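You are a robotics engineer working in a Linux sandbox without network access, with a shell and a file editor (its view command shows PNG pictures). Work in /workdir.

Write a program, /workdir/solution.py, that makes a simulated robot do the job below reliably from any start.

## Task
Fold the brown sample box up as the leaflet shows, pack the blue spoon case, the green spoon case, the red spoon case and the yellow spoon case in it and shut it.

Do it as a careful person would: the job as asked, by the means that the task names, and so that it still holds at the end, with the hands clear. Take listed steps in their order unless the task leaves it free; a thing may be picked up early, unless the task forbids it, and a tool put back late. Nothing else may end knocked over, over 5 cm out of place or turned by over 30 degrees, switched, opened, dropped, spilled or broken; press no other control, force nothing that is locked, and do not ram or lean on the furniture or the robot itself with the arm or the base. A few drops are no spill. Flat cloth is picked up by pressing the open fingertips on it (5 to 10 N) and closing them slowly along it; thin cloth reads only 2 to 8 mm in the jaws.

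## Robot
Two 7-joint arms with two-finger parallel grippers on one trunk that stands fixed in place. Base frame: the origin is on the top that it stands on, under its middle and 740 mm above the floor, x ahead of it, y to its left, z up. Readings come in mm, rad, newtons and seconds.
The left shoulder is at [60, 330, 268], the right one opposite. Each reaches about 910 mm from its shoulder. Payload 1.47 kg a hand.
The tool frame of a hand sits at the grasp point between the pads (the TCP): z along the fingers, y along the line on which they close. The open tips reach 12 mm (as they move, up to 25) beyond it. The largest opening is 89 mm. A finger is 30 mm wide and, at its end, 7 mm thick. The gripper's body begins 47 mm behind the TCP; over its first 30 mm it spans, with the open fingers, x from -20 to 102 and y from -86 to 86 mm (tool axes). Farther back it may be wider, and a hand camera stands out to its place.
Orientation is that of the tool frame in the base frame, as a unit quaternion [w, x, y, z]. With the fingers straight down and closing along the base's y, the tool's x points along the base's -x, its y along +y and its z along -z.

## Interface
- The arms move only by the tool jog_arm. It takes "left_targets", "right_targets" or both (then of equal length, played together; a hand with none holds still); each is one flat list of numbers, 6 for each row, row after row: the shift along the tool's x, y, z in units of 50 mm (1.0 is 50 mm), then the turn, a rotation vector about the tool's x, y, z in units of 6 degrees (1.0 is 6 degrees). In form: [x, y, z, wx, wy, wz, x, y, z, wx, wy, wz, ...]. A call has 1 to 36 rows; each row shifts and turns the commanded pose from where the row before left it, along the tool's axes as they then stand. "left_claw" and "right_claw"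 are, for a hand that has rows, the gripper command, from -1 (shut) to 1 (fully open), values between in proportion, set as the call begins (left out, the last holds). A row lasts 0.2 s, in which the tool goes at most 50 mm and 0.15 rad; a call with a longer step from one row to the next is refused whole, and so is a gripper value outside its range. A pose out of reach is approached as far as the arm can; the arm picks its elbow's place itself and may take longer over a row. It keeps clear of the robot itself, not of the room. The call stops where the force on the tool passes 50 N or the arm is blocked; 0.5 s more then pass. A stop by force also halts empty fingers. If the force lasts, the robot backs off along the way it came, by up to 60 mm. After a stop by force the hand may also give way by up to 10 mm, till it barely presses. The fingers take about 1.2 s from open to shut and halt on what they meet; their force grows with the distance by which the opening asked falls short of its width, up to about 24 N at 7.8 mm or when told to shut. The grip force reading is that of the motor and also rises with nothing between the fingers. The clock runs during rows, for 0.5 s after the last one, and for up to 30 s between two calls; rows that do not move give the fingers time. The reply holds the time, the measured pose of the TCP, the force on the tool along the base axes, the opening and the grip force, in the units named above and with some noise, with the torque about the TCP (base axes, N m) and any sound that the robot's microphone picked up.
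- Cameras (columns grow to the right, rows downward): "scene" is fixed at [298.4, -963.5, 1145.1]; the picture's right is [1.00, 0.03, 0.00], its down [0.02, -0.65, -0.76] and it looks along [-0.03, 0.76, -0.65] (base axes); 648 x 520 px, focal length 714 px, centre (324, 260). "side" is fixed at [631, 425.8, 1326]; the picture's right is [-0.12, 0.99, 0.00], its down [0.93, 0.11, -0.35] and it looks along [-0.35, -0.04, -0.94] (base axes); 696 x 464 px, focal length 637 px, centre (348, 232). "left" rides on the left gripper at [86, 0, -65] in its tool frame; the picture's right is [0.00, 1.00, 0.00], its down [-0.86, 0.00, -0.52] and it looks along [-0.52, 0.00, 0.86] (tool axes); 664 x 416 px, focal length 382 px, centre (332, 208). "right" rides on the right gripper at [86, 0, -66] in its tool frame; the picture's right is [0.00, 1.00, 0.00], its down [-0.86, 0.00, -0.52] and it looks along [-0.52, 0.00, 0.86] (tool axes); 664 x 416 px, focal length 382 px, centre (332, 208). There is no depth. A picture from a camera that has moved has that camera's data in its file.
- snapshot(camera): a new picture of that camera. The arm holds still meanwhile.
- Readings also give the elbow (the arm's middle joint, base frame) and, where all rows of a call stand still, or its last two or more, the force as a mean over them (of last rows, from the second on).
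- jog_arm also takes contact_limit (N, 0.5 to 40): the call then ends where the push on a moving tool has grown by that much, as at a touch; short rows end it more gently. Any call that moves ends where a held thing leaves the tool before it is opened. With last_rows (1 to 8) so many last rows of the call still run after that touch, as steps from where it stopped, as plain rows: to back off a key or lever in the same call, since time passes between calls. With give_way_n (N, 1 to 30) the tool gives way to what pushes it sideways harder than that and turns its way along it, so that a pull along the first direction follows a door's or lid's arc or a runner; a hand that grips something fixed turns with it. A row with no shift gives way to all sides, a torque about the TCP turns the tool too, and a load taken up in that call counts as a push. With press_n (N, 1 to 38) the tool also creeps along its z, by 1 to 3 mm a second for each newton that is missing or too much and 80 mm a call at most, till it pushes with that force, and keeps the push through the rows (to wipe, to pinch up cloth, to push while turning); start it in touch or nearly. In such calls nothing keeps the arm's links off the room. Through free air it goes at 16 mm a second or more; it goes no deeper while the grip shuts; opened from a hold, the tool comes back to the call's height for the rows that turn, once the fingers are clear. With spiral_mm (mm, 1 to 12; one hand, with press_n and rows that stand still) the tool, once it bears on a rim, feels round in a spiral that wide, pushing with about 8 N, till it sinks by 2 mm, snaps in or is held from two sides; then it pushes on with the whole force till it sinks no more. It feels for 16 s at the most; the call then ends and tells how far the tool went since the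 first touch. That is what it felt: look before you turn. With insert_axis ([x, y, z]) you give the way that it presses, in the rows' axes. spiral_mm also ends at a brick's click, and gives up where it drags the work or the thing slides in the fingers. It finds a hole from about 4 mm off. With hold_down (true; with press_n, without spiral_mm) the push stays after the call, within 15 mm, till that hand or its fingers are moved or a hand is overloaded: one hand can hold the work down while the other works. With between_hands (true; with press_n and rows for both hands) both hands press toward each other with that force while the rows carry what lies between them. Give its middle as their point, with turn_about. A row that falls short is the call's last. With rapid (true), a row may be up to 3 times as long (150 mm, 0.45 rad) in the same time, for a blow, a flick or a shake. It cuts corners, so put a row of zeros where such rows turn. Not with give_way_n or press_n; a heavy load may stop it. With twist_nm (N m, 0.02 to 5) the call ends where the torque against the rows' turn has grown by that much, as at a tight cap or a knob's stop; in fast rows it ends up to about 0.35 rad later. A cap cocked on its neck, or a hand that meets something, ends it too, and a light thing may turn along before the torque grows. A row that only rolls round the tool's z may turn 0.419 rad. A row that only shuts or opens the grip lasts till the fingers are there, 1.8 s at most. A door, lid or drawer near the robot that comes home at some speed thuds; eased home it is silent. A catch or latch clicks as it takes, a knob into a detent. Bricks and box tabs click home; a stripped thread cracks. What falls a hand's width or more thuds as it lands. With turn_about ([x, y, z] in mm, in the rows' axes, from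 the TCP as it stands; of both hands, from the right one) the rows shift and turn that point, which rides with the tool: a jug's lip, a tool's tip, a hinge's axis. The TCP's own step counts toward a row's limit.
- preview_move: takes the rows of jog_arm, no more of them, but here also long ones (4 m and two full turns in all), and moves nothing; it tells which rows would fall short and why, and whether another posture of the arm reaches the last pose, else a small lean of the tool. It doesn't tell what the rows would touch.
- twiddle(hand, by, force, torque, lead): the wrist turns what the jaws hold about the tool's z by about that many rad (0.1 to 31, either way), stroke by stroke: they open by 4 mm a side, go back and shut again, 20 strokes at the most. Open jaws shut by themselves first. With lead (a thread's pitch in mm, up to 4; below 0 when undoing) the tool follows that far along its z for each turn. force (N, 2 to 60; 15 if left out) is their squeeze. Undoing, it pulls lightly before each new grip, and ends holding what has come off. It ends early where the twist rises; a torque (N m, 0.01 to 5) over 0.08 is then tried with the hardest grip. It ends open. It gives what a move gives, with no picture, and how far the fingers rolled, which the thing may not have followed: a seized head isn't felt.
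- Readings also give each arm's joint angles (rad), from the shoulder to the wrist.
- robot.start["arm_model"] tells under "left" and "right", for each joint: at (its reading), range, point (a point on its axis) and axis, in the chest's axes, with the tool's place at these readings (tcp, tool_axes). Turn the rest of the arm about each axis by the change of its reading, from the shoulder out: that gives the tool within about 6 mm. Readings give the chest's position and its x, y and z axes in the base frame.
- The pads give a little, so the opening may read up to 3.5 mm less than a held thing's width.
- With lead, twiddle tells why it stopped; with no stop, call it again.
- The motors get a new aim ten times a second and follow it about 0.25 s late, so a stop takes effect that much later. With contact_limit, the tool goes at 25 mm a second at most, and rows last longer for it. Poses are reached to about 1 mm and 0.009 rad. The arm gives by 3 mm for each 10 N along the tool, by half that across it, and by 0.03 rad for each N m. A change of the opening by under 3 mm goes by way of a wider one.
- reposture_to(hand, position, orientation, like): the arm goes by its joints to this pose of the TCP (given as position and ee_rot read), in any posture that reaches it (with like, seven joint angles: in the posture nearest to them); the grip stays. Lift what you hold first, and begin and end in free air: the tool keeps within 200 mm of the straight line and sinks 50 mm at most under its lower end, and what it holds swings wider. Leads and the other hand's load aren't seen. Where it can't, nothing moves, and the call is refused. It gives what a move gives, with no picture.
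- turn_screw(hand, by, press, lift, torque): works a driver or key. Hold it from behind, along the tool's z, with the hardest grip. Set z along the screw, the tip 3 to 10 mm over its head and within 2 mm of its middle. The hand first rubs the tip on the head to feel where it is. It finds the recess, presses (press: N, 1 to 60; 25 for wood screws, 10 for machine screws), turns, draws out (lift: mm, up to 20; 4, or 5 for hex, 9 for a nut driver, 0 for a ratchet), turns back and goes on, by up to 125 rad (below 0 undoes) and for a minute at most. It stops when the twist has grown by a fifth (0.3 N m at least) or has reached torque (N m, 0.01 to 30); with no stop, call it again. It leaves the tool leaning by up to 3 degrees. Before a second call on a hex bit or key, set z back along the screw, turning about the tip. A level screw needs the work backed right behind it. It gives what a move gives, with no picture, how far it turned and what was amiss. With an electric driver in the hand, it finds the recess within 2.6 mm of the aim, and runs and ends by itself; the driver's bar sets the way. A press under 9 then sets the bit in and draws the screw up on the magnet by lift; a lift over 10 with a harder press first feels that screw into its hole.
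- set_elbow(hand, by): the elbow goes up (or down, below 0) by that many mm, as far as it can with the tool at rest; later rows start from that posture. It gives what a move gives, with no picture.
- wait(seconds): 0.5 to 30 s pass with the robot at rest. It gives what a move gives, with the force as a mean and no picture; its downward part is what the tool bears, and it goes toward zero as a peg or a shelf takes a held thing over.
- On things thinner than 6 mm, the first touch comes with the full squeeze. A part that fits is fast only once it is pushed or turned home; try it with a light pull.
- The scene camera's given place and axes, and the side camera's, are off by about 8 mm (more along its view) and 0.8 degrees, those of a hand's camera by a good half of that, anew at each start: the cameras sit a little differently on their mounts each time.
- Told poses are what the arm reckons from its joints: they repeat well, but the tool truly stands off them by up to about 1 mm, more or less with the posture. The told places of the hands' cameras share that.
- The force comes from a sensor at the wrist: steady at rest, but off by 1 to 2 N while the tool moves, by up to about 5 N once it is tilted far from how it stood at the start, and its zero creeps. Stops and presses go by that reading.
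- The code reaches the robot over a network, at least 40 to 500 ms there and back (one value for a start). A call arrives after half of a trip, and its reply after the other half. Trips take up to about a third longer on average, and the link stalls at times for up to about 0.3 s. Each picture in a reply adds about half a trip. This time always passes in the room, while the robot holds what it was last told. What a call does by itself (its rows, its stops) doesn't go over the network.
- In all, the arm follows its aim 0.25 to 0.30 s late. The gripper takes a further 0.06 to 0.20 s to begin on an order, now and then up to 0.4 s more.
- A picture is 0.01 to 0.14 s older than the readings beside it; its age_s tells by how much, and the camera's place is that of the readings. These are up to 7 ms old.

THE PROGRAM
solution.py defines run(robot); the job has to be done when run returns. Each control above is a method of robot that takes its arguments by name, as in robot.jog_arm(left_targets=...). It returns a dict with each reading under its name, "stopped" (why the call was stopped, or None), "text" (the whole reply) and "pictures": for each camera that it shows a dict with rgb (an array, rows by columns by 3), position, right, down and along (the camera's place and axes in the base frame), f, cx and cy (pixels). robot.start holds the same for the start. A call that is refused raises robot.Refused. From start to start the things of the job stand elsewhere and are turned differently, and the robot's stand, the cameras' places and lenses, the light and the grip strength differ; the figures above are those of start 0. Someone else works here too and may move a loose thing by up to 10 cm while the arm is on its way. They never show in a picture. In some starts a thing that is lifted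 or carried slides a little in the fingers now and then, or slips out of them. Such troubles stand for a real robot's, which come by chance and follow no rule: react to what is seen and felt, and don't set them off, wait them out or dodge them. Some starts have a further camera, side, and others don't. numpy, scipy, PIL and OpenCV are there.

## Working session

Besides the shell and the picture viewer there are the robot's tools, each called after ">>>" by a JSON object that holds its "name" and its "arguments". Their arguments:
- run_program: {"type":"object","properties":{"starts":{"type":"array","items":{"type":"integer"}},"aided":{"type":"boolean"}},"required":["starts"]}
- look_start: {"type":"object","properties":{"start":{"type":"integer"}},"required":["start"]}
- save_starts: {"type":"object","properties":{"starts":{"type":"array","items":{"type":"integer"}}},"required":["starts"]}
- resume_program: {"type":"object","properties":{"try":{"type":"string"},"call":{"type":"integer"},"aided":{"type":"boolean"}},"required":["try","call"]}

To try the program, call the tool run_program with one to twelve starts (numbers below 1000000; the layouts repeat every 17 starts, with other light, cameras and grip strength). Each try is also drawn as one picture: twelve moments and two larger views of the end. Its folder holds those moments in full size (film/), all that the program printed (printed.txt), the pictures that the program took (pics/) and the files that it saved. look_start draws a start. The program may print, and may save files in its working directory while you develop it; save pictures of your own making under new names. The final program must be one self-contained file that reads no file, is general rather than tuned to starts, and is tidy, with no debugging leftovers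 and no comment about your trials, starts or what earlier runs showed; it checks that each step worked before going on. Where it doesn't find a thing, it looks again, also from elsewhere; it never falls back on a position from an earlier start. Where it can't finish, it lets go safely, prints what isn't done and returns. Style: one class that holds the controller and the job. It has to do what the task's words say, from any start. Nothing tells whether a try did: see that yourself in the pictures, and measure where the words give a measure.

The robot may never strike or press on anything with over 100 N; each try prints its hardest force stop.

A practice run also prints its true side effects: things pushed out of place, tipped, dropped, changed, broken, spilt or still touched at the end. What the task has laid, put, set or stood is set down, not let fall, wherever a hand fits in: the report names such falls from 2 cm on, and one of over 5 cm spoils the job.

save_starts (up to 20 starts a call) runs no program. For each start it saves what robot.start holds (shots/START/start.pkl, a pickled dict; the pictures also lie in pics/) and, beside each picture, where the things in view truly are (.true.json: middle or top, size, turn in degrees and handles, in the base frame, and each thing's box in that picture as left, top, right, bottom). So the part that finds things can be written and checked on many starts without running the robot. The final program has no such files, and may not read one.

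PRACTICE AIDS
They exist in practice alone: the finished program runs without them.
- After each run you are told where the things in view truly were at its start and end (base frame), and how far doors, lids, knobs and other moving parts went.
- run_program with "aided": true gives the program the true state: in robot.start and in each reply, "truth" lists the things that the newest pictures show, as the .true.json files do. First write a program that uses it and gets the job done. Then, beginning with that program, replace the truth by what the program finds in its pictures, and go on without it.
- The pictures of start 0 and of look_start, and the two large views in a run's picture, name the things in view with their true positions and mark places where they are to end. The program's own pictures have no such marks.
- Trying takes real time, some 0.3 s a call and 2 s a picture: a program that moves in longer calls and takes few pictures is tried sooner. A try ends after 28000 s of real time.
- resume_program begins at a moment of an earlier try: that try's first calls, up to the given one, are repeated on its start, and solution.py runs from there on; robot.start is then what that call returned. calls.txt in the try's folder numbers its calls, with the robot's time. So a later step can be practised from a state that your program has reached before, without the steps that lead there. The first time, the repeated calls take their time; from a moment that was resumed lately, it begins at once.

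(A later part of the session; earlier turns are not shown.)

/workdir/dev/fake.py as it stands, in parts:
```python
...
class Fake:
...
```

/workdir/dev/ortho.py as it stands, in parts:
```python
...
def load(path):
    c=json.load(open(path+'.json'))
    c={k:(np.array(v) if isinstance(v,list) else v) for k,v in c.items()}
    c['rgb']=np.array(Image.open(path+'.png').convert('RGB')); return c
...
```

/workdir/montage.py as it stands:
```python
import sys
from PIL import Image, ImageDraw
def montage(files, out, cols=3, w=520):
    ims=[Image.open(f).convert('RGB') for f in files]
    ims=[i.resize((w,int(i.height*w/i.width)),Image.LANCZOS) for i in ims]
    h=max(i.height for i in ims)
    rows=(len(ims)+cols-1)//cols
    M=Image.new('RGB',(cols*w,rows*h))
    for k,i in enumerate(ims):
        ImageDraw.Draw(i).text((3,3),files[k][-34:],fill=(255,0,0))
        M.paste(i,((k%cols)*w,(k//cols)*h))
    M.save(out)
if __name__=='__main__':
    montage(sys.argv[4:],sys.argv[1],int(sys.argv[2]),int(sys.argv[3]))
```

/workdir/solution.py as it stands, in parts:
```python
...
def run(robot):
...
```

>>> {"name": "run_program", "arguments": {"starts": [0,2,3,4,8,12], "aided": true}}

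```text
start 0: the program crashed; ended at 16 s after 5 calls; force stops 0; side effects: none; picture: runs/039_start0/film.png
truly, at the start (base frame, mm): brown sample box middle [269.0, 130.0, 2.0], turned 102.0 degrees; blue spoon case middle [264.0, 371.0, 14.0], turned 82.0 degrees; brown sample box inside top [267.0, 130.0, 3.0], turned 102.0 degrees; green spoon case middle [282.0, 467.0, 14.0], turned 77.0 degrees; red spoon case middle [191.0, 384.0, 14.0], turned 75.0 degrees; yellow spoon case middle [209.0, 481.0, 14.0], turned 81.0 degrees; brown sample box left front ear middle [384.0, 38.0, 2.0], turned to -0.0 degrees (shut 90.0, open 0.0); brown sample box front wall middle [357.0, 150.0, 2.0], turned to -0.0 degrees (shut 90.0, open 0.0); brown sample box wall top middle [383.0, 156.0, 2.0], turned to -0.0 degrees (shut 90.0, open 0.0); brown sample box inner wall middle [409.0, 161.0, 2.0], turned to -0.0 degrees (shut 90.0, open 0.0); brown sample box left side middle [293.0, 18.0, 2.0], turned to 0.0 degrees (shut 90.0, open 0.0); blue t-shirt middle [19.0, 701.0, 22.0], its own corners (two of the hem, then the upper outer ends) [[-140.0, 810.0, 40.0], [129.0, 801.0, 34.0], [176.0, 678.0, 20.0], [-119.0, 655.0, 36.0]], the middle of its top edge [54.0, 576.0, 44.0], 23% lying open; laundry basket middle [15.0, 700.0, 25.0], turned 90.0 degrees; brown sample box left back ear middle [206.0, -1.0, 2.0], turned to 0.0 degrees (shut 90.0, open 0.0); brown sample box right front ear middle [334.0, 263.0, 2.0], turned to -0.0 degrees (shut 90.0, open 0.0); brown sample box back wall middle [180.0, 111.0, 2.0], turned to -0.0 degrees (shut 90.0, open 0.0)
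truly, at the end (base frame, mm): brown sample box middle [269.0, 130.0, 2.0], turned 102.0 degrees; blue spoon case middle [264.0, 371.0, 14.0], turned 82.0 degrees; brown sample box inside top [267.0, 130.0, 3.0], turned 102.0 degrees; green spoon case middle [282.0, 467.0, 14.0], turned 77.0 degrees; red spoon case middle [191.0, 384.0, 14.0], turned 75.0 degrees; yellow spoon case middle [209.0, 481.0, 14.0], turned 81.0 degrees
truly, parts that move: brown sample box left front ear turns from 90 (shut) to 0 (open) degrees: -0 at the start, -0 to -0 on the way, -0 at the end; brown sample box front wall turns from 90 (shut) to 0 (open) degrees: -0 at the start, -0 to -0 on the way, -0 at the end; brown sample box wall top turns from 90 (shut) to 0 (open) degrees: -0 at the start, -0 to -0 on the way, -0 at the end; brown sample box inner wall turns from 90 (shut) to 0 (open) degrees: -0 at the start, -0 to -0 on the way, -0 at the end; brown sample box left side turns from 90 (shut) to 0 (open) degrees: 0 at the start, 0 to 0 on the way, 0 at the end; brown sample box left back ear turns from 90 (shut) to 0 (open) degrees: 0 at the start, 0 to 0 on the way, 0 at the end; brown sample box right front ear turns from 90 (shut) to 0 (open) degrees: -0 at the start, -0 to -0 on the way, -0 at the end; brown sample box back wall turns from 90 (shut) to 0 (open) degrees: -0 at the start, -0 to -0 on the way, -0 at the end
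Traceback (most recent call last):
  File "solution.py", line 320, in run
    for h in HANDS: snap(h,'a')
                    ~~~~^^^^^^^
  File "solution.py", line 315, in snap
    print(h,tag,'t',o['time_s'],'real',round(time.time())%10000,'elbow',e[0]-j.last[h+'_elbow'],'roll',r,m,np.array(j.last[h+'_joint angles']))
                    ~^^^^^^^^^^
KeyError: 'time_s'

start 2: the program crashed; ended at 3 s after 2 calls; force stops 0; side effects: none; picture: runs/039_start2/film.png
truly, at the start (base frame, mm): brown sample box middle [252.0, -396.0, 2.0], turned -25.0 degrees; blue spoon case middle [480.0, -476.0, 14.0], turned -114.0 degrees; brown sample box inside top [252.0, -395.0, 3.0], turned -25.0 degrees; green spoon case middle [435.0, -563.0, 14.0], turned -119.0 degrees; red spoon case middle [546.0, -510.0, 14.0], turned -121.0 degrees; yellow spoon case middle [501.0, -597.0, 14.0], turned -115.0 degrees; box leaflet middle [589.0, -83.0, 133.0], turned -46.0 degrees; brown sample box lid flap middle [359.0, -164.0, 2.0], turned to 0.0 degrees (shut 90.0, open 0.0); brown sample box right side middle [356.0, -445.0, 2.0], turned to 0.0 degrees (shut 90.0, open 0.0); brown sample box right front ear middle [317.0, -529.0, 2.0], turned to -0.0 degrees (shut 90.0, open 0.0); brown sample box lid middle [325.0, -237.0, 2.0], turned to -0.0 degrees (shut 90.0, open 0.0); brown sample box left lid wing middle [232.0, -191.0, 2.0], turned to 0.0 degrees (shut 90.0, open 0.0); steel tray middle [490.0, -537.0, 6.0], turned -117.0 degrees; brown sample box right back ear middle [394.0, -363.0, 2.0], turned to 0.0 degrees (shut 90.0, open 0.0); brown sample box right lid wing middle [421.0, -279.0, 2.0], turned to 0.0 degrees (shut 90.0, open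 0.0); brown sample box front wall middle [214.0, -478.0, 2.0], turned to -0.0 degrees (shut 90.0, open 0.0)
truly, at the end (base frame, mm): brown sample box middle [252.0, -396.0, 2.0], turned -25.0 degrees; blue spoon case middle [480.0, -476.0, 14.0], turned -114.0 degrees; brown sample box inside top [252.0, -395.0, 3.0], turned -25.0 degrees; green spoon case middle [435.0, -563.0, 14.0], turned -119.0 degrees; red spoon case middle [546.0, -510.0, 14.0], turned -121.0 degrees; yellow spoon case middle [501.0, -597.0, 14.0], turned -115.0 degrees; box leaflet middle [589.0, -83.0, 133.0], turned -46.0 degrees; head leaflet middle [648.0, -29.0, 753.0], turned -46.0 degrees; brown sample box right side middle [356.0, -445.0, 2.0], turned to 0.0 degrees (shut 90.0, open 0.0); brown sample box right front ear middle [317.0, -529.0, 2.0], turned to -0.0 degrees (shut 90.0, open 0.0); steel tray middle [490.0, -537.0, 6.0], turned -117.0 degrees; brown sample box right back ear middle [394.0, -363.0, 2.0], turned to 0.0 degrees (shut 90.0, open 0.0); brown sample box front wall middle [214.0, -478.0, 2.0], turned to -0.0 degrees (shut 90.0, open 0.0); brown sample box lid flap middle [359.0, -164.0, 2.0], turned to 0.0 degrees (shut 90.0, open 0.0); brown sample box wall top middle [203.0, -503.0, 2.0], turned to -0.0 degrees (shut 90.0, open 0.0); brown sample box inner wall middle [191.0, -527.0, 2.0], turned to -0.0 degrees (shut 90.0, open 0.0)
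truly, parts that move: brown sample box lid flap turns from 90 (shut) to 0 (open) degrees: 0 at the start, 0 to 0 on the way, 0 at the end; brown sample box right side turns from 90 (shut) to 0 (open) degrees: 0 at the start, 0 to 0 on the way, 0 at the end; brown sample box right front ear turns from 90 (shut) to 0 (open) degrees: -0 at the start, -0 to -0 on the way, -0 at the end; brown sample box lid turns from 90 (shut) to 0 (open) degrees: -0 at the start, -0 to -0 on the way, -0 at the end; brown sample box left lid wing turns from 90 (shut) to 0 (open) degrees: 0 at the start, 0 to 0 on the way, 0 at the end; brown sample box right back ear turns from 90 (shut) to 0 (open) degrees: 0 at the start, 0 to 0 on the way, 0 at the end; brown sample box right lid wing turns from 90 (shut) to 0 (open) degrees: 0 at the start, 0 to 0 on the way, 0 at the end; brown sample box front wall turns from 90 (shut) to 0 (open) degrees: -0 at the start, -0 to -0 on the way, -0 at the end
Traceback (most recent call last):
  File "solution.py", line 319, in run
    j.travel({h:look_pose((285,s*y,560),-90*s,CAMERA_TILT) for h,s in zip(HANDS,(1,-1))})
    ~~~~~~~~^^^^^^^^^^^^^^^^^^^^^^^^^^^^^^^^^^^^^^^^^^^^^^^^^^^^^^^^^^^^^^^^^^^^^^^^^^^^^
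  File "solution.py", line 301, in travel
    self.go(hand, way)
    ~~~~~~~^^^^^^^^^^^
  File "solution.py", line 169, in go
    self.jog({hand: list(poses)}, gaps=None if gap is None else {hand: gap}, **options)
    ~~~~~~~~^^^^^^^^^^^^^^^^^^^^^^^^^^^^^^^^^^^^^^^^^^^^^^^^^^^^^^^^^^^^^^^^^^^^^^^^^^^
  File "solution.py", line 160, in jog
    raise RuntimeError('the move ended early: %s' % self.last['stopped'])
RuntimeError: the move ended early: stopped in row 4 (left hand): the arm was blocked; the commanded pose is now the measured one

start 3: the program crashed; ended at 12 s after 3 calls; force stops 0; side effects: none; picture: runs/039_start3/film.png
truly, at the start (base frame, mm): brown sample box middle [166.0, -41.0, 2.0], turned 117.0 degrees; blue spoon case middle [252.0, 225.0, 14.0], turned 89.0 degrees; brown sample box inside top [164.0, -42.0, 3.0], turned 117.0 degrees; green spoon case middle [259.0, 323.0, 14.0], turned 84.0 degrees; red spoon case middle [178.0, 231.0, 14.0], turned 82.0 degrees; yellow spoon case middle [185.0, 329.0, 14.0], turned 88.0 degrees; brown sample box inner wall middle [293.0, 25.0, 2.0], turned to 0.0 degrees (shut 90.0, open 0.0); brown sample box wall top middle [270.0, 13.0, 2.0], turned to -0.0 degrees (shut 90.0, open 0.0); brown sample box front wall middle [246.0, 1.0, 2.0], turned to -0.0 degrees (shut 90.0, open 0.0); brown sample box left front ear middle [301.0, -101.0, 2.0], turned to -0.0 degrees (shut 90.0, open 0.0); steel tray middle [219.0, 277.0, 6.0], turned 86.0 degrees; brown sample box right front ear middle [195.0, 104.0, 2.0], turned to -0.0 degrees (shut 90.0, open 0.0); brown sample box left side middle [219.0, -143.0, 2.0], turned to 0.0 degrees (shut 90.0, open 0.0); brown sample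 box right side middle [113.0, 61.0, 2.0], turned to 0.0 degrees (shut 90.0, open 0.0)
truly, at the end (base frame, mm): brown sample box middle [166.0, -41.0, 2.0], turned 117.0 degrees; blue spoon case middle [252.0, 225.0, 14.0], turned 89.0 degrees; brown sample box inside top [164.0, -42.0, 3.0], turned 117.0 degrees; green spoon case middle [259.0, 323.0, 14.0], turned 84.0 degrees; red spoon case middle [178.0, 231.0, 14.0], turned 82.0 degrees; yellow spoon case middle [185.0, 329.0, 14.0], turned 88.0 degrees; brown sample box inner wall middle [293.0, 25.0, 2.0], turned to 0.0 degrees (shut 90.0, open 0.0); brown sample box wall top middle [270.0, 13.0, 2.0], turned to -0.0 degrees (shut 90.0, open 0.0)
truly, parts that move: brown sample box inner wall turns from 90 (shut) to 0 (open) degrees: 0 at the start, 0 to 0 on the way, 0 at the end; brown sample box wall top turns from 90 (shut) to 0 (open) degrees: -0 at the start, -0 to -0 on the way, -0 at the end; brown sample box front wall turns from 90 (shut) to 0 (open) degrees: -0 at the start, -0 to -0 on the way, -0 at the end; brown sample box left front ear turns from 90 (shut) to 0 (open) degrees: -0 at the start, -0 to -0 on the way, -0 at the end; brown sample box right front ear turns from 90 (shut) to 0 (open) degrees: -0 at the start, -0 to -0 on the way, -0 at the end; brown sample box left side turns from 90 (shut) to 0 (open) degrees: 0 at the start, 0 to 0 on the way, 0 at the end; brown sample box right side turns from 90 (shut) to 0 (open) degrees: 0 at the start, 0 to 0 on the way, 0 at the end
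Traceback (most recent call last):
  File "solution.py", line 319, in run
    j.travel({h:look_pose((285,s*y,560),-90*s,CAMERA_TILT) for h,s in zip(HANDS,(1,-1))})
    ~~~~~~~~^^^^^^^^^^^^^^^^^^^^^^^^^^^^^^^^^^^^^^^^^^^^^^^^^^^^^^^^^^^^^^^^^^^^^^^^^^^^^
  File "solution.py", line 301, in travel
    self.go(hand, way)
    ~~~~~~~^^^^^^^^^^^
  File "solution.py", line 169, in go
    self.jog({hand: list(poses)}, gaps=None if gap is None else {hand: gap}, **options)
    ~~~~~~~~^^^^^^^^^^^^^^^^^^^^^^^^^^^^^^^^^^^^^^^^^^^^^^^^^^^^^^^^^^^^^^^^^^^^^^^^^^^
  File "solution.py", line 160, in jog
    raise RuntimeError('the move ended early: %s' % self.last['stopped'])
RuntimeError: the move ended early: stopped in row 3 (left hand): the arm was blocked (hand on something outside); the commanded pose is now the measured one

start 4: the program crashed; ended at 16 s after 5 calls; force stops 0; side effects: none; picture: runs/039_start4/film.png
truly, at the start (base frame, mm): brown sample box middle [153.0, 76.0, 2.0], turned 109.0 degrees; blue spoon case middle [251.0, 322.0, 14.0], turned 89.0 degrees; brown sample box inside top [152.0, 76.0, 3.0], turned 109.0 degrees; green spoon case middle [257.0, 419.0, 14.0], turned 84.0 degrees; red spoon case middle [177.0, 326.0, 14.0], turned 82.0 degrees; yellow spoon case middle [183.0, 424.0, 14.0], turned 88.0 degrees; blue t-shirt middle [-31.0, 651.0, 22.0], its own corners (two of the hem, then the upper outer ends) [[-190.0, 760.0, 40.0], [80.0, 751.0, 34.0], [126.0, 628.0, 20.0], [-169.0, 605.0, 36.0]], the middle of its top edge [4.0, 526.0, 44.0], 23% lying open; laundry basket middle [-35.0, 650.0, 25.0], turned 90.0 degrees; brown sample box inner wall middle [289.0, 123.0, 2.0], turned to 0.0 degrees (shut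 90.0, open 0.0); brown sample box wall top middle [264.0, 115.0, 2.0], turned to -0.0 degrees (shut 90.0, open 0.0); brown sample box left front ear middle [278.0, -2.0, 2.0], turned to -0.0 degrees (shut 90.0, open 0.0); brown sample box front wall middle [239.0, 106.0, 2.0], turned to -0.0 degrees (shut 90.0, open 0.0); steel tray middle [217.0, 373.0, 6.0], turned 86.0 degrees; brown sample box left side middle [191.0, -32.0, 2.0], turned to 0.0 degrees (shut 90.0, open 0.0); brown sample box right front ear middle [203.0, 215.0, 2.0], turned to -0.0 degrees (shut 90.0, open 0.0); brown sample box right side middle [116.0, 185.0, 2.0], turned to 0.0 degrees (shut 90.0, open 0.0)
truly, at the end (base frame, mm): brown sample box middle [153.0, 76.0, 2.0], turned 109.0 degrees; blue spoon case middle [251.0, 322.0, 14.0], turned 89.0 degrees; brown sample box inside top [152.0, 76.0, 3.0], turned 109.0 degrees; green spoon case middle [257.0, 419.0, 14.0], turned 84.0 degrees; red spoon case middle [177.0, 326.0, 14.0], turned 82.0 degrees; yellow spoon case middle [183.0, 424.0, 14.0], turned 88.0 degrees
truly, parts that move: brown sample box inner wall turns from 90 (shut) to 0 (open) degrees: 0 at the start, 0 to 0 on the way, 0 at the end; brown sample box wall top turns from 90 (shut) to 0 (open) degrees: -0 at the start, -0 to -0 on the way, -0 at the end; brown sample box left front ear turns from 90 (shut) to 0 (open) degrees: -0 at the start, -0 to -0 on the way, -0 at the end; brown sample box front wall turns from 90 (shut) to 0 (open) degrees: -0 at the start, -0 to -0 on the way, -0 at the end; brown sample box left side turns from 90 (shut) to 0 (open) degrees: 0 at the start, 0 to 0 on the way, 0 at the end; brown sample box right front ear turns from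 90 (shut) to 0 (open) degrees: -0 at the start, -0 to -0 on the way, -0 at the end; brown sample box right side turns from 90 (shut) to 0 (open) degrees: 0 at the start, 0 to 0 on the way, 0 at the end
Traceback (most recent call last):
  File "solution.py", line 320, in run
    for h in HANDS: snap(h,'a')
                    ~~~~^^^^^^^
  File "solution.py", line 315, in snap
    print(h,tag,'t',o['time_s'],'real',round(time.time())%10000,'elbow',e[0]-j.last[h+'_elbow'],'roll',r,m,np.array(j.last[h+'_joint angles']))
                    ~^^^^^^^^^^
KeyError: 'time_s'

start 8: the program crashed; ended at 1 s after 1 calls; force stops 1, the hardest at 50 N; side effects: none; picture: runs/039_start8/film.png
truly, at the start (base frame, mm): brown sample box middle [64.0, -163.0, 2.0], turned -86.0 degrees; blue spoon case middle [104.0, -537.0, 14.0], turned 0.0 degrees; brown sample box inside top [66.0, -163.0, 3.0], turned -86.0 degrees; green spoon case middle [201.0, -542.0, 14.0], turned -5.0 degrees; red spoon case middle [108.0, -463.0, 14.0], turned -7.0 degrees; yellow spoon case middle [206.0, -469.0, 14.0], turned -1.0 degrees; box leaflet middle [492.0, -116.0, 133.0], turned -74.0 degrees; brown sample box lid flap middle [319.0, -145.0, 2.0], turned to 0.0 degrees (shut 90.0, open 0.0); brown sample box left lid wing middle [234.0, -46.0, 2.0], turned to 0.0 degrees (shut 90.0, open 0.0); brown sample box lid middle [239.0, -150.0, 2.0], turned to -0.0 degrees (shut 90.0, open 0.0); brown sample box right lid wing middle [249.0, -254.0, 2.0], turned to 0.0 degrees (shut 90.0, open 0.0); blue t-shirt middle [281.0, -750.0, 22.0], its own corners (two of the hem, then the upper outer ends) [[441.0, -860.0, 40.0], [171.0, -851.0, 34.0], [124.0, -728.0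, 20.0], [419.0, -704.0, 36.0]], the middle of its top edge [247.0, -626.0, 44.0], 23% lying open; laundry basket middle [285.0, -750.0, 25.0], turned -90.0 degrees; brown sample box back wall middle [154.0, -157.0, 2.0], turned to -0.0 degrees (shut 90.0, open 0.0); brown sample box left back ear middle [145.0, -42.0, 2.0], turned to 0.0 degrees (shut 90.0, open 0.0); steel tray middle [155.0, -503.0, 6.0], turned -3.0 degrees
truly, at the end (base frame, mm): brown sample box middle [64.0, -163.0, 2.0], turned -86.0 degrees; blue spoon case middle [104.0, -537.0, 14.0], turned 0.0 degrees; brown sample box inside top [66.0, -163.0, 3.0], turned -86.0 degrees; green spoon case middle [201.0, -542.0, 14.0], turned -5.0 degrees; red spoon case middle [108.0, -463.0, 14.0], turned -7.0 degrees; yellow spoon case middle [206.0, -469.0, 14.0], turned -1.0 degrees; box leaflet middle [492.0, -116.0, 133.0], turned -74.0 degrees; brown sample box lid flap middle [319.0, -145.0, 2.0], turned to 0.0 degrees (shut 90.0, open 0.0); brown sample box left lid wing middle [234.0, -46.0, 2.0], turned to 0.0 degrees (shut 90.0, open 0.0); brown sample box lid middle [239.0, -150.0, 2.0], turned to -0.0 degrees (shut 90.0, open 0.0); head leaflet middle [584.0, -225.0, 753.0], turned -90.0 degrees; brown sample box right lid wing middle [249.0, -254.0, 2.0], turned to 0.0 degrees (shut 90.0, open 0.0); blue t-shirt middle [281.0, -750.0, 22.0], its own corners (two of the hem, then the upper outer ends) [[441.0, -860.0, 40.0], [171.0, -851.0, 34.0], [124.0, -728.0, 20.0], [419.0, -704.0, 36.0]], the middle of its top edge [247.0, -626.0, 44.0], 23% lying open; laundry basket middle [285.0, -750.0, 25.0], turned -90.0 degrees; brown sample box back wall middle [154.0, -157.0, 2.0], turned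 to -0.0 degrees (shut 90.0, open 0.0)
truly, parts that move: brown sample box lid flap turns from 90 (shut) to 0 (open) degrees: 0 at the start, 0 to 0 on the way, 0 at the end; brown sample box left lid wing turns from 90 (shut) to 0 (open) degrees: 0 at the start, 0 to 0 on the way, 0 at the end; brown sample box lid turns from 90 (shut) to 0 (open) degrees: -0 at the start, -0 to -0 on the way, -0 at the end; brown sample box right lid wing turns from 90 (shut) to 0 (open) degrees: 0 at the start, 0 to 0 on the way, 0 at the end; brown sample box back wall turns from 90 (shut) to 0 (open) degrees: -0 at the start, -0 to -0 on the way, -0 at the end; brown sample box left back ear turns from 90 (shut) to 0 (open) degrees: 0 at the start, 0 to 0 on the way, 0 at the end
Traceback (most recent call last):
  File "solution.py", line 317, in run
    j.jog({h:[(np.r_[j.aim[h][0][:2],400.],j.aim[h][1])] for h in HANDS},gaps={h:0 for h in HANDS})
    ~~~~~^^^^^^^^^^^^^^^^^^^^^^^^^^^^^^^^^^^^^^^^^^^^^^^^^^^^^^^^^^^^^^^^^^^^^^^^^^^^^^^^^^^^^^^^^^
  File "solution.py", line 160, in jog
    raise RuntimeError('the move ended early: %s' % self.last['stopped'])
RuntimeError: the move ended early: stopped in row 4 (left hand): the force on the tool passed its limit at 50 N (the readings are from after the stop); the commanded pose is now the measured one

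start 12: the program crashed; ended at 4 s after 2 calls; force stops 0; side effects: none; picture: runs/039_start12/film.png
truly, at the start (base frame, mm): brown sample box middle [161.0, 144.0, 2.0], turned -99.0 degrees; blue spoon case middle [214.0, -73.0, 14.0], turned -96.0 degrees; brown sample box inside top [163.0, 143.0, 3.0], turned -99.0 degrees; green spoon case middle [198.0, -170.0, 14.0], turned -101.0 degrees; red spoon case middle [287.0, -85.0, 14.0], turned -103.0 degrees; yellow spoon case middle [271.0, -181.0, 14.0], turned -97.0 degrees; box leaflet middle [559.0, 183.0, 133.0], turned -82.0 degrees; brown sample box lid flap middle [413.0, 102.0, 2.0], turned to 0.0 degrees (shut 90.0, open 0.0); brown sample box lid middle [334.0, 115.0, 2.0], turned to -0.0 degrees (shut 90.0, open 0.0); brown sample box left lid wing middle [354.0, 218.0, 2.0], turned to 0.0 degrees (shut 90.0, open 0.0); brown sample box right lid wing middle [319.0, 11.0, 2.0], turned to 0.0 degrees (shut 90.0, open 0.0); brown sample box back wall middle [250.0, 129.0, 2.0], turned to -0.0 degrees (shut 90.0, open 0.0); brown sample box left back ear middle [268.0, 242.0, 2.0], turned to 0.0 degrees (shut 90.0, open 0.0); brown sample box right back ear middle [230.0, 16.0, 2.0], turned to 0.0 degrees (shut 90.0, open 0.0); steel tray middle [243.0, -127.0, 6.0], turned -99.0 degrees; blue t-shirt middle [331.0, -400.0, 22.0], its own corners (two of the hem, then the upper outer ends) [[491.0, -510.0, 40.0], [221.0, -501.0, 34.0], [174.0, -378.0, 20.0], [469.0, -354.0, 36.0]], the middle of its top edge [296.0, -276.0, 44.0], 23% lying open
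truly, at the end (base frame, mm): brown sample box middle [161.0, 144.0, 2.0], turned -99.0 degrees; blue spoon case middle [214.0, -73.0, 14.0], turned -96.0 degrees; brown sample box inside top [163.0, 143.0, 3.0], turned -99.0 degrees; green spoon case middle [198.0, -170.0, 14.0], turned -101.0 degrees; red spoon case middle [287.0, -85.0, 14.0], turned -103.0 degrees; yellow spoon case middle [271.0, -181.0, 14.0], turned -97.0 degrees; box leaflet middle [559.0, 183.0, 133.0], turned -82.0 degrees; brown sample box left lid wing middle [354.0, 218.0, 2.0], turned to 0.0 degrees (shut 90.0, open 0.0); steel tray middle [243.0, -127.0, 6.0], turned -99.0 degrees; blue t-shirt middle [331.0, -400.0, 22.0], its own corners (two of the hem, then the upper outer ends) [[491.0, -510.0, 40.0], [221.0, -501.0, 34.0], [174.0, -378.0, 20.0], [469.0, -354.0, 36.0]], the middle of its top edge [296.0, -276.0, 44.0], 23% lying open
truly, parts that move: brown sample box lid flap turns from 90 (shut) to 0 (open) degrees: 0 at the start, 0 to 0 on the way, 0 at the end; brown sample box lid turns from 90 (shut) to 0 (open) degrees: -0 at the start, -0 to -0 on the way, -0 at the end; brown sample box left lid wing turns from 90 (shut) to 0 (open) degrees: 0 at the start, 0 to 0 on the way, 0 at the end; brown sample box right lid wing turns from 90 (shut) to 0 (open) degrees: 0 at the start, 0 to 0 on the way, 0 at the end; brown sample box back wall turns from 90 (shut) to 0 (open) degrees: -0 at the start, -0 to -0 on the way, -0 at the end; brown sample box left back ear turns from 90 (shut) to 0 (open) degrees: 0 at the start, 0 to 0 on the way, 0 at the end; brown sample box right back ear turns from 90 (shut) to 0 (open) degrees: 0 at the start, 0 to 0 on the way, 0 at the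 end
Traceback (most recent call last):
  File "solution.py", line 319, in run
    j.travel({h:look_pose((285,s*y,560),-90*s,CAMERA_TILT) for h,s in zip(HANDS,(1,-1))})
    ~~~~~~~~^^^^^^^^^^^^^^^^^^^^^^^^^^^^^^^^^^^^^^^^^^^^^^^^^^^^^^^^^^^^^^^^^^^^^^^^^^^^^
  File "solution.py", line 301, in travel
    self.go(hand, way)
    ~~~~~~~^^^^^^^^^^^
  File "solution.py", line 169, in go
    self.jog({hand: list(poses)}, gaps=None if gap is None else {hand: gap}, **options)
    ~~~~~~~~^^^^^^^^^^^^^^^^^^^^^^^^^^^^^^^^^^^^^^^^^^^^^^^^^^^^^^^^^^^^^^^^^^^^^^^^^^^
  File "solution.py", line 160, in jog
    raise RuntimeError('the move ended early: %s' % self.last['stopped'])
RuntimeError: the move ended early: stopped in row 8 (left hand): the arm was blocked; the commanded pose is now the measured one
```

View /workdir/runs/039_start8/film.png

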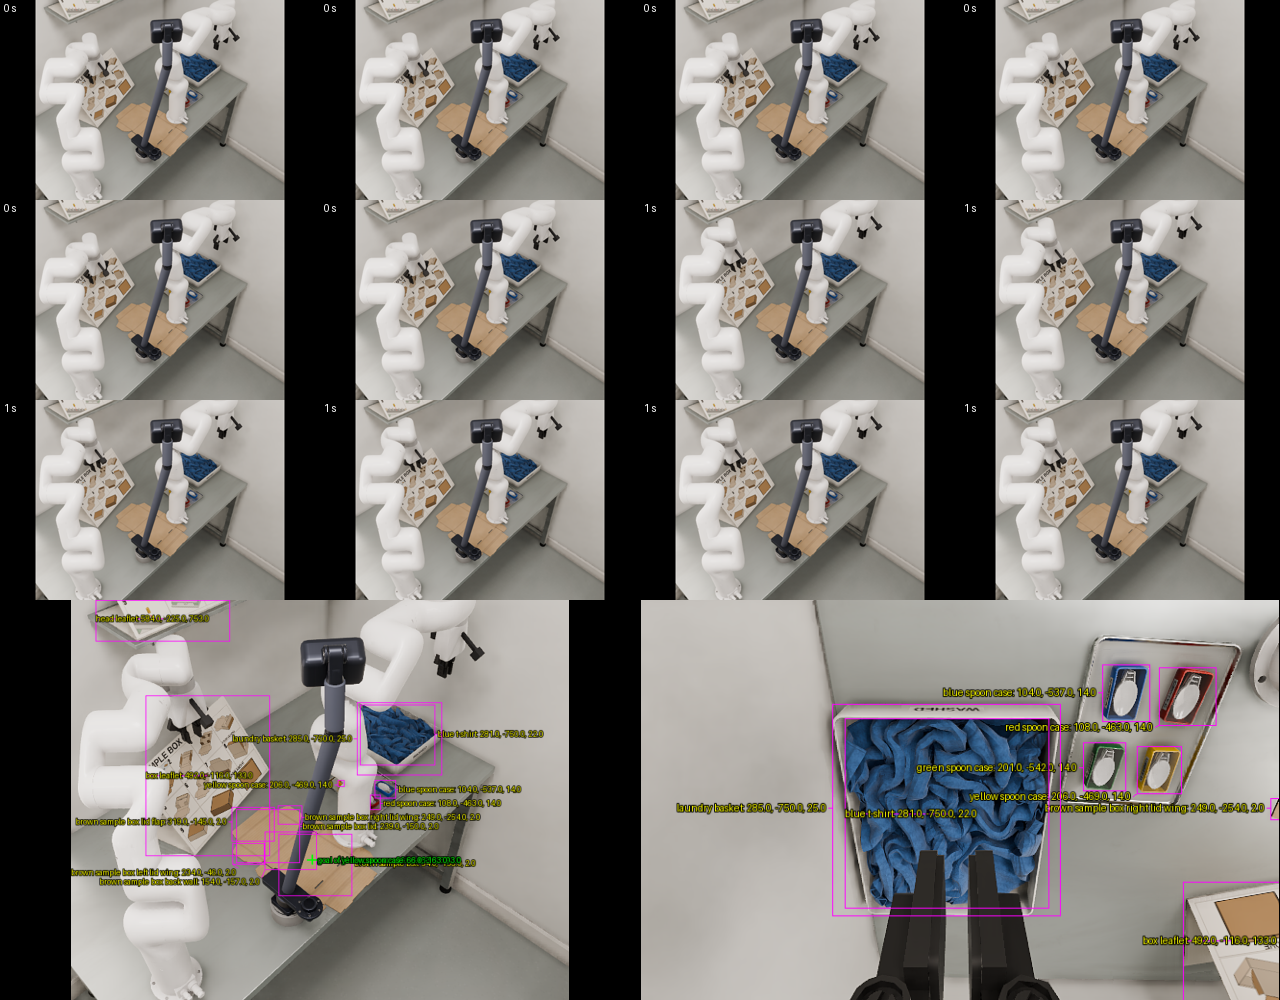

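View /workdir/runs/039_start3/film.png

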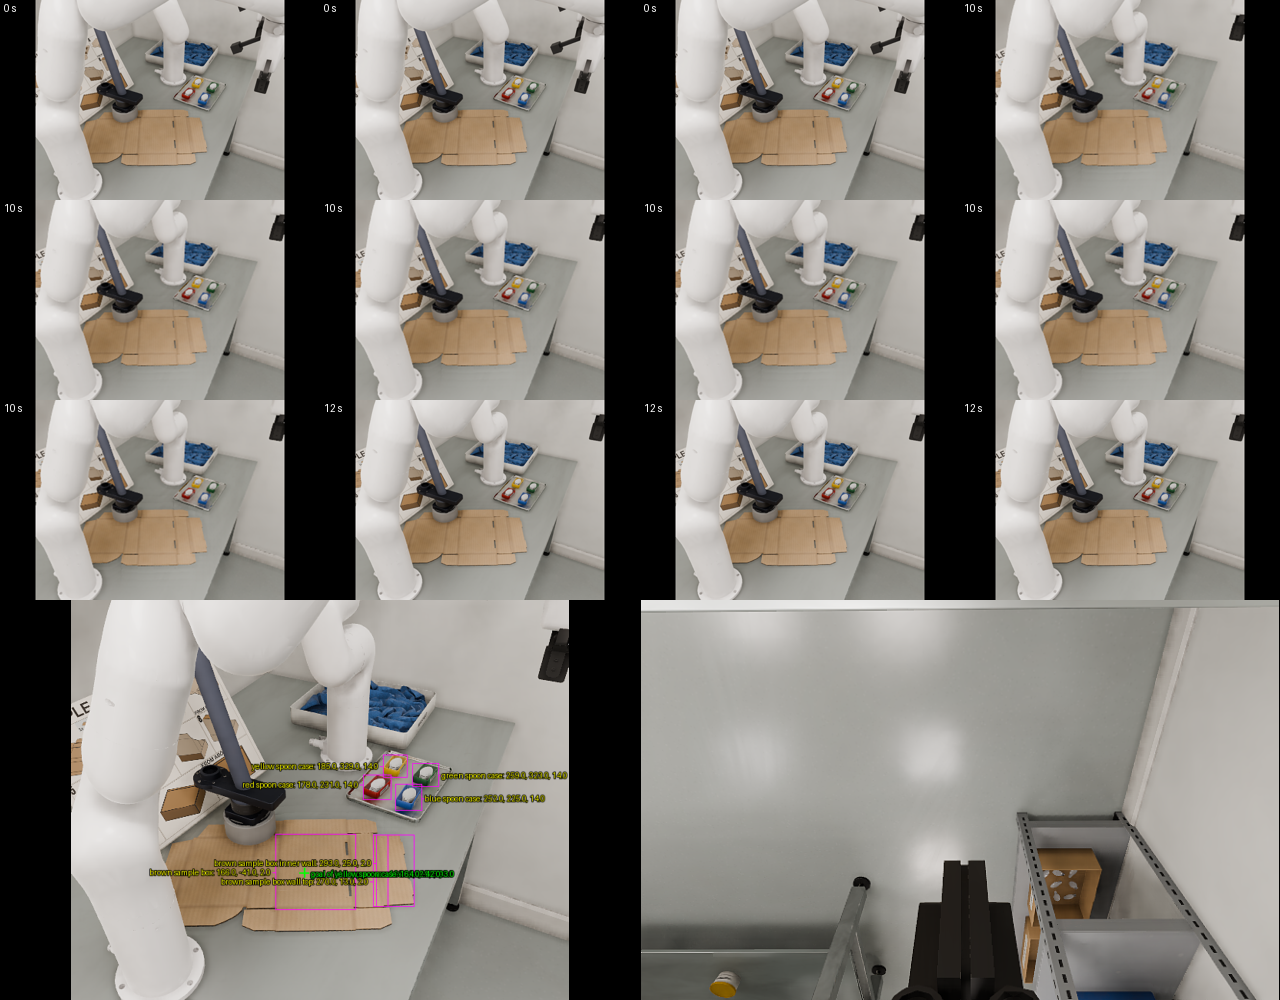

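```bash
cd /workdir; for s in 2 3 8 12; do echo == $s; cat runs/039_start$s/calls.txt | cut -c1-400; python - <<E
import pickle
s=pickle.load(open('shots/$s/start.pkl','rb'))
print({k:v for k,v in s.items() if k in('left_position','right_position','left_joint angles','right_joint angles','left_elbow','right_elbow','chest position')})
E
done; ls runs/039_start8 runs/039_start8/*
```

```text
== 2
1 1.4 s jog_arm
2 2.9 s jog_arm
{'left_position': [386.9, -63.6, 298.0], 'left_joint angles': [0.826, 0.11, 0.056, 1.709, -0.005, 1.323, -2.257], 'left_elbow': [114.8, 265.9, 553.1], 'right_position': [369.4, -493.2, 342.4], 'right_joint angles': [-1.011, -0.482, 0.403, 2.128, 0.178, 1.464, 2.471], 'right_elbow': [28.1, -239.9, 550.1], 'chest position': [0.0, 0.0, 268.2]}
== 3
1 1.6 s jog_arm
2 9.7 s jog_arm
3 12.3 s jog_arm
{'left_position': [397.9, 421.2, 264.8], 'left_joint angles': [-0.525, -0.442, 0.223, 2.349, 0.101, 1.227, 2.786], 'left_elbow': [-2.0, 280.1, 555.0], 'right_position': [457.6, 68.8, 253.0], 'right_joint angles': [0.696, 0.304, 0.108, 1.583, -0.033, 1.257, -2.332], 'right_elbow': [162.1, -238.0, 531.9], 'chest position': [0.0, 0.0, 268.2]}
== 8
1 1.4 s jog_arm
{'left_position': [455.1, -82.3, 240.8], 'left_joint angles': [0.752, 0.337, 0.066, 1.569, -0.021, 1.236, -2.32], 'left_elbow': [165.0, 228.1, 526.9], 'right_position': [68.2, -730.5, 325.6], 'right_joint angles': [-1.524, -0.267, -0.023, 2.037, -0.007, 1.37, 1.597], 'right_elbow': [57.9, -303.0, 565.0], 'chest position': [-0.2, -0.0, 268.1]}
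== 12
1 1.5 s jog_arm
2 3.7 s jog_arm
{'left_position': [448.9, 114.0, 254.8], 'left_joint angles': [0.456, -0.099, 0.051, 2.073, 0.005, 1.168, -2.637], 'left_elbow': [79.2, 318.0, 564.8], 'right_position': [424.5, -184.1, 312.2], 'right_joint angles': [0.99, -0.346, -0.518, 2.096, -0.171, 1.353, -2.604], 'right_elbow': [51.0, -391.1, 559.0], 'chest position': [-0.1, 0.0, 268.0]}
runs/039_start8/calls.txt
runs/039_start8/film.png
runs/039_start8/printed.txt
runs/039_start8/solution.py
runs/039_start8/survey.pkl

runs/039_start8:
calls.txt
film
film.png
pics
printed.txt
solution.py
survey.pkl

runs/039_start8/film:
00_0s.png
01_0s.png
02_0s.png
03_0s.png
04_0s.png
05_0s.png
06_1s.png
07_1s.png
08_1s.png
09_1s.png
10_1s.png
11_1s.png

runs/039_start8/pics:
000_left.json
000_left.png
000_right.json
000_right.png
000_scene.json
000_scene.png
000_side.json
000_side.png
```

```bash
cd /workdir; python montage.py v/m.png 2 660 runs/039_start8/film/11_1s.png runs/039_start2/film/11*.png runs/039_start12/film/11*.png runs/039_start0/film/11*.png; for i in $(seq 0 16); do python - <<E
import json,glob
for f in sorted(glob.glob('shots/$i/pics/*.true.json')):
    for t in json.load(open(f))['things']:
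        if 'leaflet' in t['name'] or not any(k in t['name'] for k in('sample box','spoon','t-shirt')): print($i,f[-18:-10],t['name'],t.get('centre'),t.get('size'),t.get('yaw'))
E
done | awk '!s[$1 $3 $4]++'
```

```text
0 000_left laundry basket [15.0, 700.0, 25.0] [265.0, 330.0, 50.0] 90.0
1 000_left laundry basket [15.0, 750.0, 25.0] [265.0, 330.0, 50.0] 90.0
1 000_left steel tray [292.0, 566.0, 6.0] [220.0, 170.0, 12.0] 85.0
2 000_left box leaflet [589.0, -83.0, 133.0] [420.0, 193.0, 265.0] -46.0
2 000_left steel tray [490.0, -537.0, 6.0] [220.0, 170.0, 12.0] -117.0
3 000_left steel tray [219.0, 277.0, 6.0] [220.0, 170.0, 12.0] 86.0
4 000_left laundry basket [-35.0, 650.0, 25.0] [265.0, 330.0, 50.0] 90.0
4 000_left steel tray [217.0, 373.0, 6.0] [220.0, 170.0, 12.0] 86.0
5 000_left steel tray [223.0, 280.0, 6.0] [220.0, 170.0, 12.0] 95.0
6 000_left steel tray [251.0, 280.0, 6.0] [220.0, 170.0, 12.0] -162.0
7 000_left steel tray [238.0, 271.0, 6.0] [220.0, 170.0, 12.0] 87.0
8 000_left box leaflet [492.0, -116.0, 133.0] [420.0, 193.0, 265.0] -74.0
8 000_left laundry basket [285.0, -750.0, 25.0] [265.0, 330.0, 50.0] -90.0
8 000_left steel tray [155.0, -503.0, 6.0] [220.0, 170.0, 12.0] -3.0
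9 000_left box leaflet [502.0, -120.0, 133.0] [420.0, 193.0, 265.0] -89.0
9 000_left laundry basket [285.0, -750.0, 25.0] [265.0, 330.0, 50.0] -90.0
9 000_left steel tray [212.0, -478.0, 6.0] [220.0, 170.0, 12.0] 174.0
10 000_left laundry basket [15.0, 600.0, 25.0] [265.0, 330.0, 50.0] 90.0
10 000_left steel tray [253.0, 339.0, 6.0] [220.0, 170.0, 12.0] 91.0
11 000_left laundry basket [15.0, 600.0, 25.0] [265.0, 330.0, 50.0] 90.0
12 000_left box leaflet [559.0, 183.0, 133.0] [420.0, 193.0, 265.0] -82.0
12 000_left steel tray [243.0, -127.0, 6.0] [220.0, 170.0, 12.0] -99.0
13 000_left laundry basket [-35.0, 650.0, 25.0] [265.0, 330.0, 50.0] 90.0
13 000_left steel tray [255.0, 441.0, 6.0] [220.0, 170.0, 12.0] -90.0
14 000_left laundry basket [15.0, 850.0, 25.0] [265.0, 330.0, 50.0] 90.0
14 000_left steel tray [115.0, 568.0, 6.0] [220.0, 170.0, 12.0] 88.0
15 000_left box leaflet [548.0, 224.0, 133.0] [420.0, 193.0, 265.0] -88.0
15 000_left laundry basket [335.0, -400.0, 25.0] [265.0, 330.0, 50.0] -90.0
16 000_left steel tray [293.0, 439.0, 6.0] [220.0, 170.0, 12.0] -85.0
```

View /workdir/v/m.png

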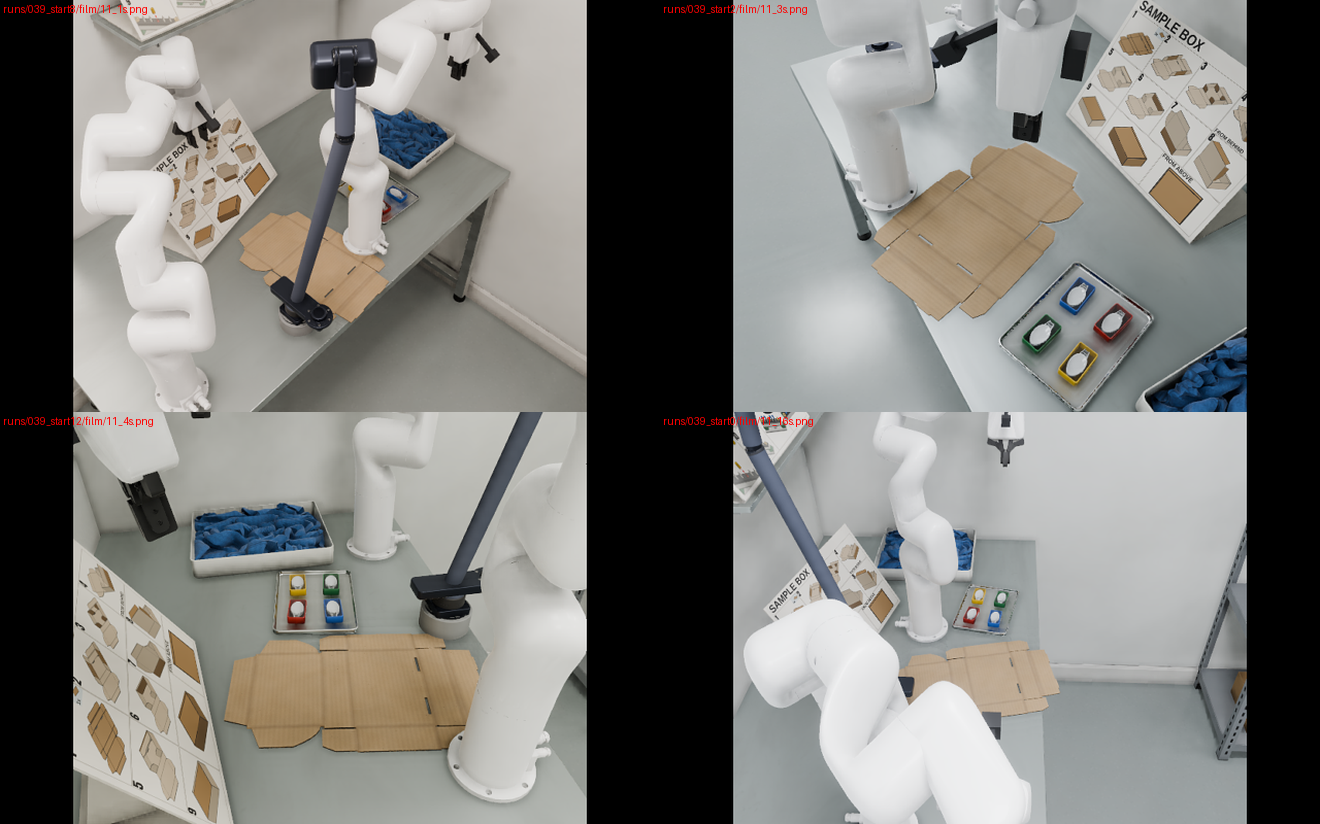

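```bash
cd /workdir; cat > dev/t2.py <<'E'
import sys,io,contextlib
sys.path.insert(0,'.'); sys.path.insert(0,'dev')
import solution, fake, numpy as np
from scipy.spatial.transform import Rotation as Rot
np.set_printoptions(precision=1,suppress=True,linewidth=200)
for n,call,row in((3,3,3),(2,2,4),(12,2,8)):
    f=fake.Fake(n); orig=f.jog_arm
    def jog(**k):
        if f.calls+1==call:
            p,R=f.P['left']
            for i,a in enumerate(np.array(k['left_targets']).reshape(-1,6)[:row+1]):
                p=p+R@a[:3]*50; R=R@Rot.from_rotvec(np.radians(a[3:]*6)).as_matrix()
                print(n,i+1,p,R[:,2],R[:,0],'wrist',p-R[:,2]*247,file=sys.stderr)
        return orig(**k)
    f.jog_arm=jog
    with contextlib.redirect_stdout(io.StringIO()): solution.run(f)
E
python dev/t2.py; python - <<'E'
import json,glob,pickle
for i in range(17):
    s=pickle.load(open(f'shots/{i}/start.pkl','rb'))
    print(i,[round(x) for x in s['left_position']],[round(x) for x in s['right_position']],{k:[round(x) for x in p['position']] for k,p in s['pictures'].items() if k in('scene','side')})
E
```

```text
0 [68, 731, 343] [386, 66, 286] {'scene': [298, -964, 1145], 'side': [631, 426, 1326]}
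1 [69, 730, 342] [463, 2, 298] {'scene': [266, -171, 912], 'side': [576, -458, 379]}
2 [387, -64, 298] [369, -493, 342] {'scene': [455, -945, 803], 'side': [-1275, 819, 633]}
3 [398, 421, 265] [458, 69, 253] {'scene': [462, -591, 638], 'side': [329, 84, 1024]}
4 [66, 624, 260] [385, 72, 324] {'scene': [-208, -412, 1190], 'side': [726, -468, 318]}
5 [399, 511, 270] [460, 49, 273] {'scene': [654, -444, 668], 'side': [1172, -1046, 751]}
6 [399, 504, 295] [390, 39, 302] {'scene': [574, 513, 858], 'side': [821, -837, 409]}
7 [371, 403, 314] [463, 2, 301] {'scene': [713, -458, 646], 'side': [1135, -1146, 692]}
8 [455, -82, 241] [68, -730, 326] {'scene': [-640, 530, 1298], 'side': [-543, 92, 501]}
9 [386, -67, 322] [68, -730, 248] {'scene': [-216, 371, 699], 'side': [298, 534, 430]}
10 [66, 624, 254] [463, 8, 341] {'scene': [999, -552, 823], 'side': [591, -932, 598]}
11 [67, 624, 343] [463, 15, 244] {'scene': [-173, -328, 816], 'side': [875, -342, 548]}
12 [449, 114, 255] [424, -184, 312] {'scene': [384, 718, 619], 'side': [97, -77, 985]}
13 [66, 624, 318] [463, 11, 333] {'scene': [1118, -782, 1147], 'side': [738, -454, 480]}
14 [68, 730, 241] [463, 11, 317] {'scene': [605, 754, 891], 'side': [422, -448, 490]}
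15 [434, 160, 234] [398, -237, 273] {'scene': [532, 617, 734], 'side': [0, 3, 1011]}
16 [287, 437, 272] [386, 67, 330] {'scene': [788, -223, 698], 'side': [750, -873, 429]}3 1 [288.24 537.69 458.23] [-0.01 -0.51 -0.86] [ 0.13 -0.86  0.5 ] wrist [290.68 662.64 671.29]
3 2 [285.   539.89 459.85] [-0.   -0.52 -0.86] [-0.   -0.86  0.52] wrist [285.   667.84 671.13]
3 3 [285.   539.89 459.85] [-0.   -0.52 -0.86] [-0.   -0.86  0.52] wrist [285.   667.84 671.13]
2 1 [386.9 -63.6 400. ] [ 0. -0. -1.] [-1. -0.  0.] wrist [386.9  -63.11 647.  ]
2 2 [409.92 -29.97 402.72] [-0.02  0.   -1.  ] [-1.   -0.08  0.02] wrist [415.61 -30.69 649.65]
2 3 [429.65   4.71 405.44] [-0.05  0.   -1.  ] [-0.99 -0.15  0.05] wrist [441.27   3.74 652.17]
2 4 [446.1   40.12 408.16] [-0.07  0.   -1.  ] [-0.97 -0.22  0.07] wrist [463.73  39.9  654.53]
2 5 [459.28  75.96 410.88] [-0.1  -0.01 -1.  ] [-0.95 -0.28  0.09] wrist [482.89  77.51 656.75]
12 1 [448.9 114.  400. ] [ 0.  0. -1.] [-1. -0. -0.] wrist [448.41 114.   647.  ]
12 2 [456.44 146.64 403.33] [-0.03 -0.   -1.  ] [-1.   -0.09  0.03] wrist [463.04 147.76 650.23]
12 3 [461.32 179.05 406.65] [-0.05 -0.01 -1.  ] [-0.98 -0.18  0.06] wrist [474.87 182.48 653.25]
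12 4 [463.6  211.01 409.98] [-0.08 -0.03 -1.  ] [-0.96 -0.26  0.09] wrist [483.8  217.93 656.05]
12 5 [463.42 242.34 413.3 ] [-0.11 -0.05 -0.99] [-0.93 -0.34  0.12] wrist [489.79 253.87 658.62]
12 6 [460.87 272.83 416.63] [-0.13 -0.07 -0.99] [-0.9  -0.42  0.15] wrist [492.78 290.05 660.95]
12 7 [456.11 302.32 419.95] [-0.15 -0.1  -0.98] [-0.85 -0.49  0.18] wrist [492.77 326.21 663.04]
12 8 [449.26 330.66 423.28] [-0.16 -0.13 -0.98] [-0.8  -0.56  0.21] wrist [489.76 362.1  664.9 ]
12 9 [440.5 357.7 426.6] [-0.18 -0.16 -0.97] [-0.74 -0.62  0.24] wrist [483.77 397.44 666.51]
```

```bash
cd /workdir; python montage.py v/m.png 4 480 $(for i in 0 1 2 3 4 5 6 7 8 9 10 11 12 13 14 15 16; do ls shots/$i/pics/000_scene.png; done)
```

```text
(no output)
```

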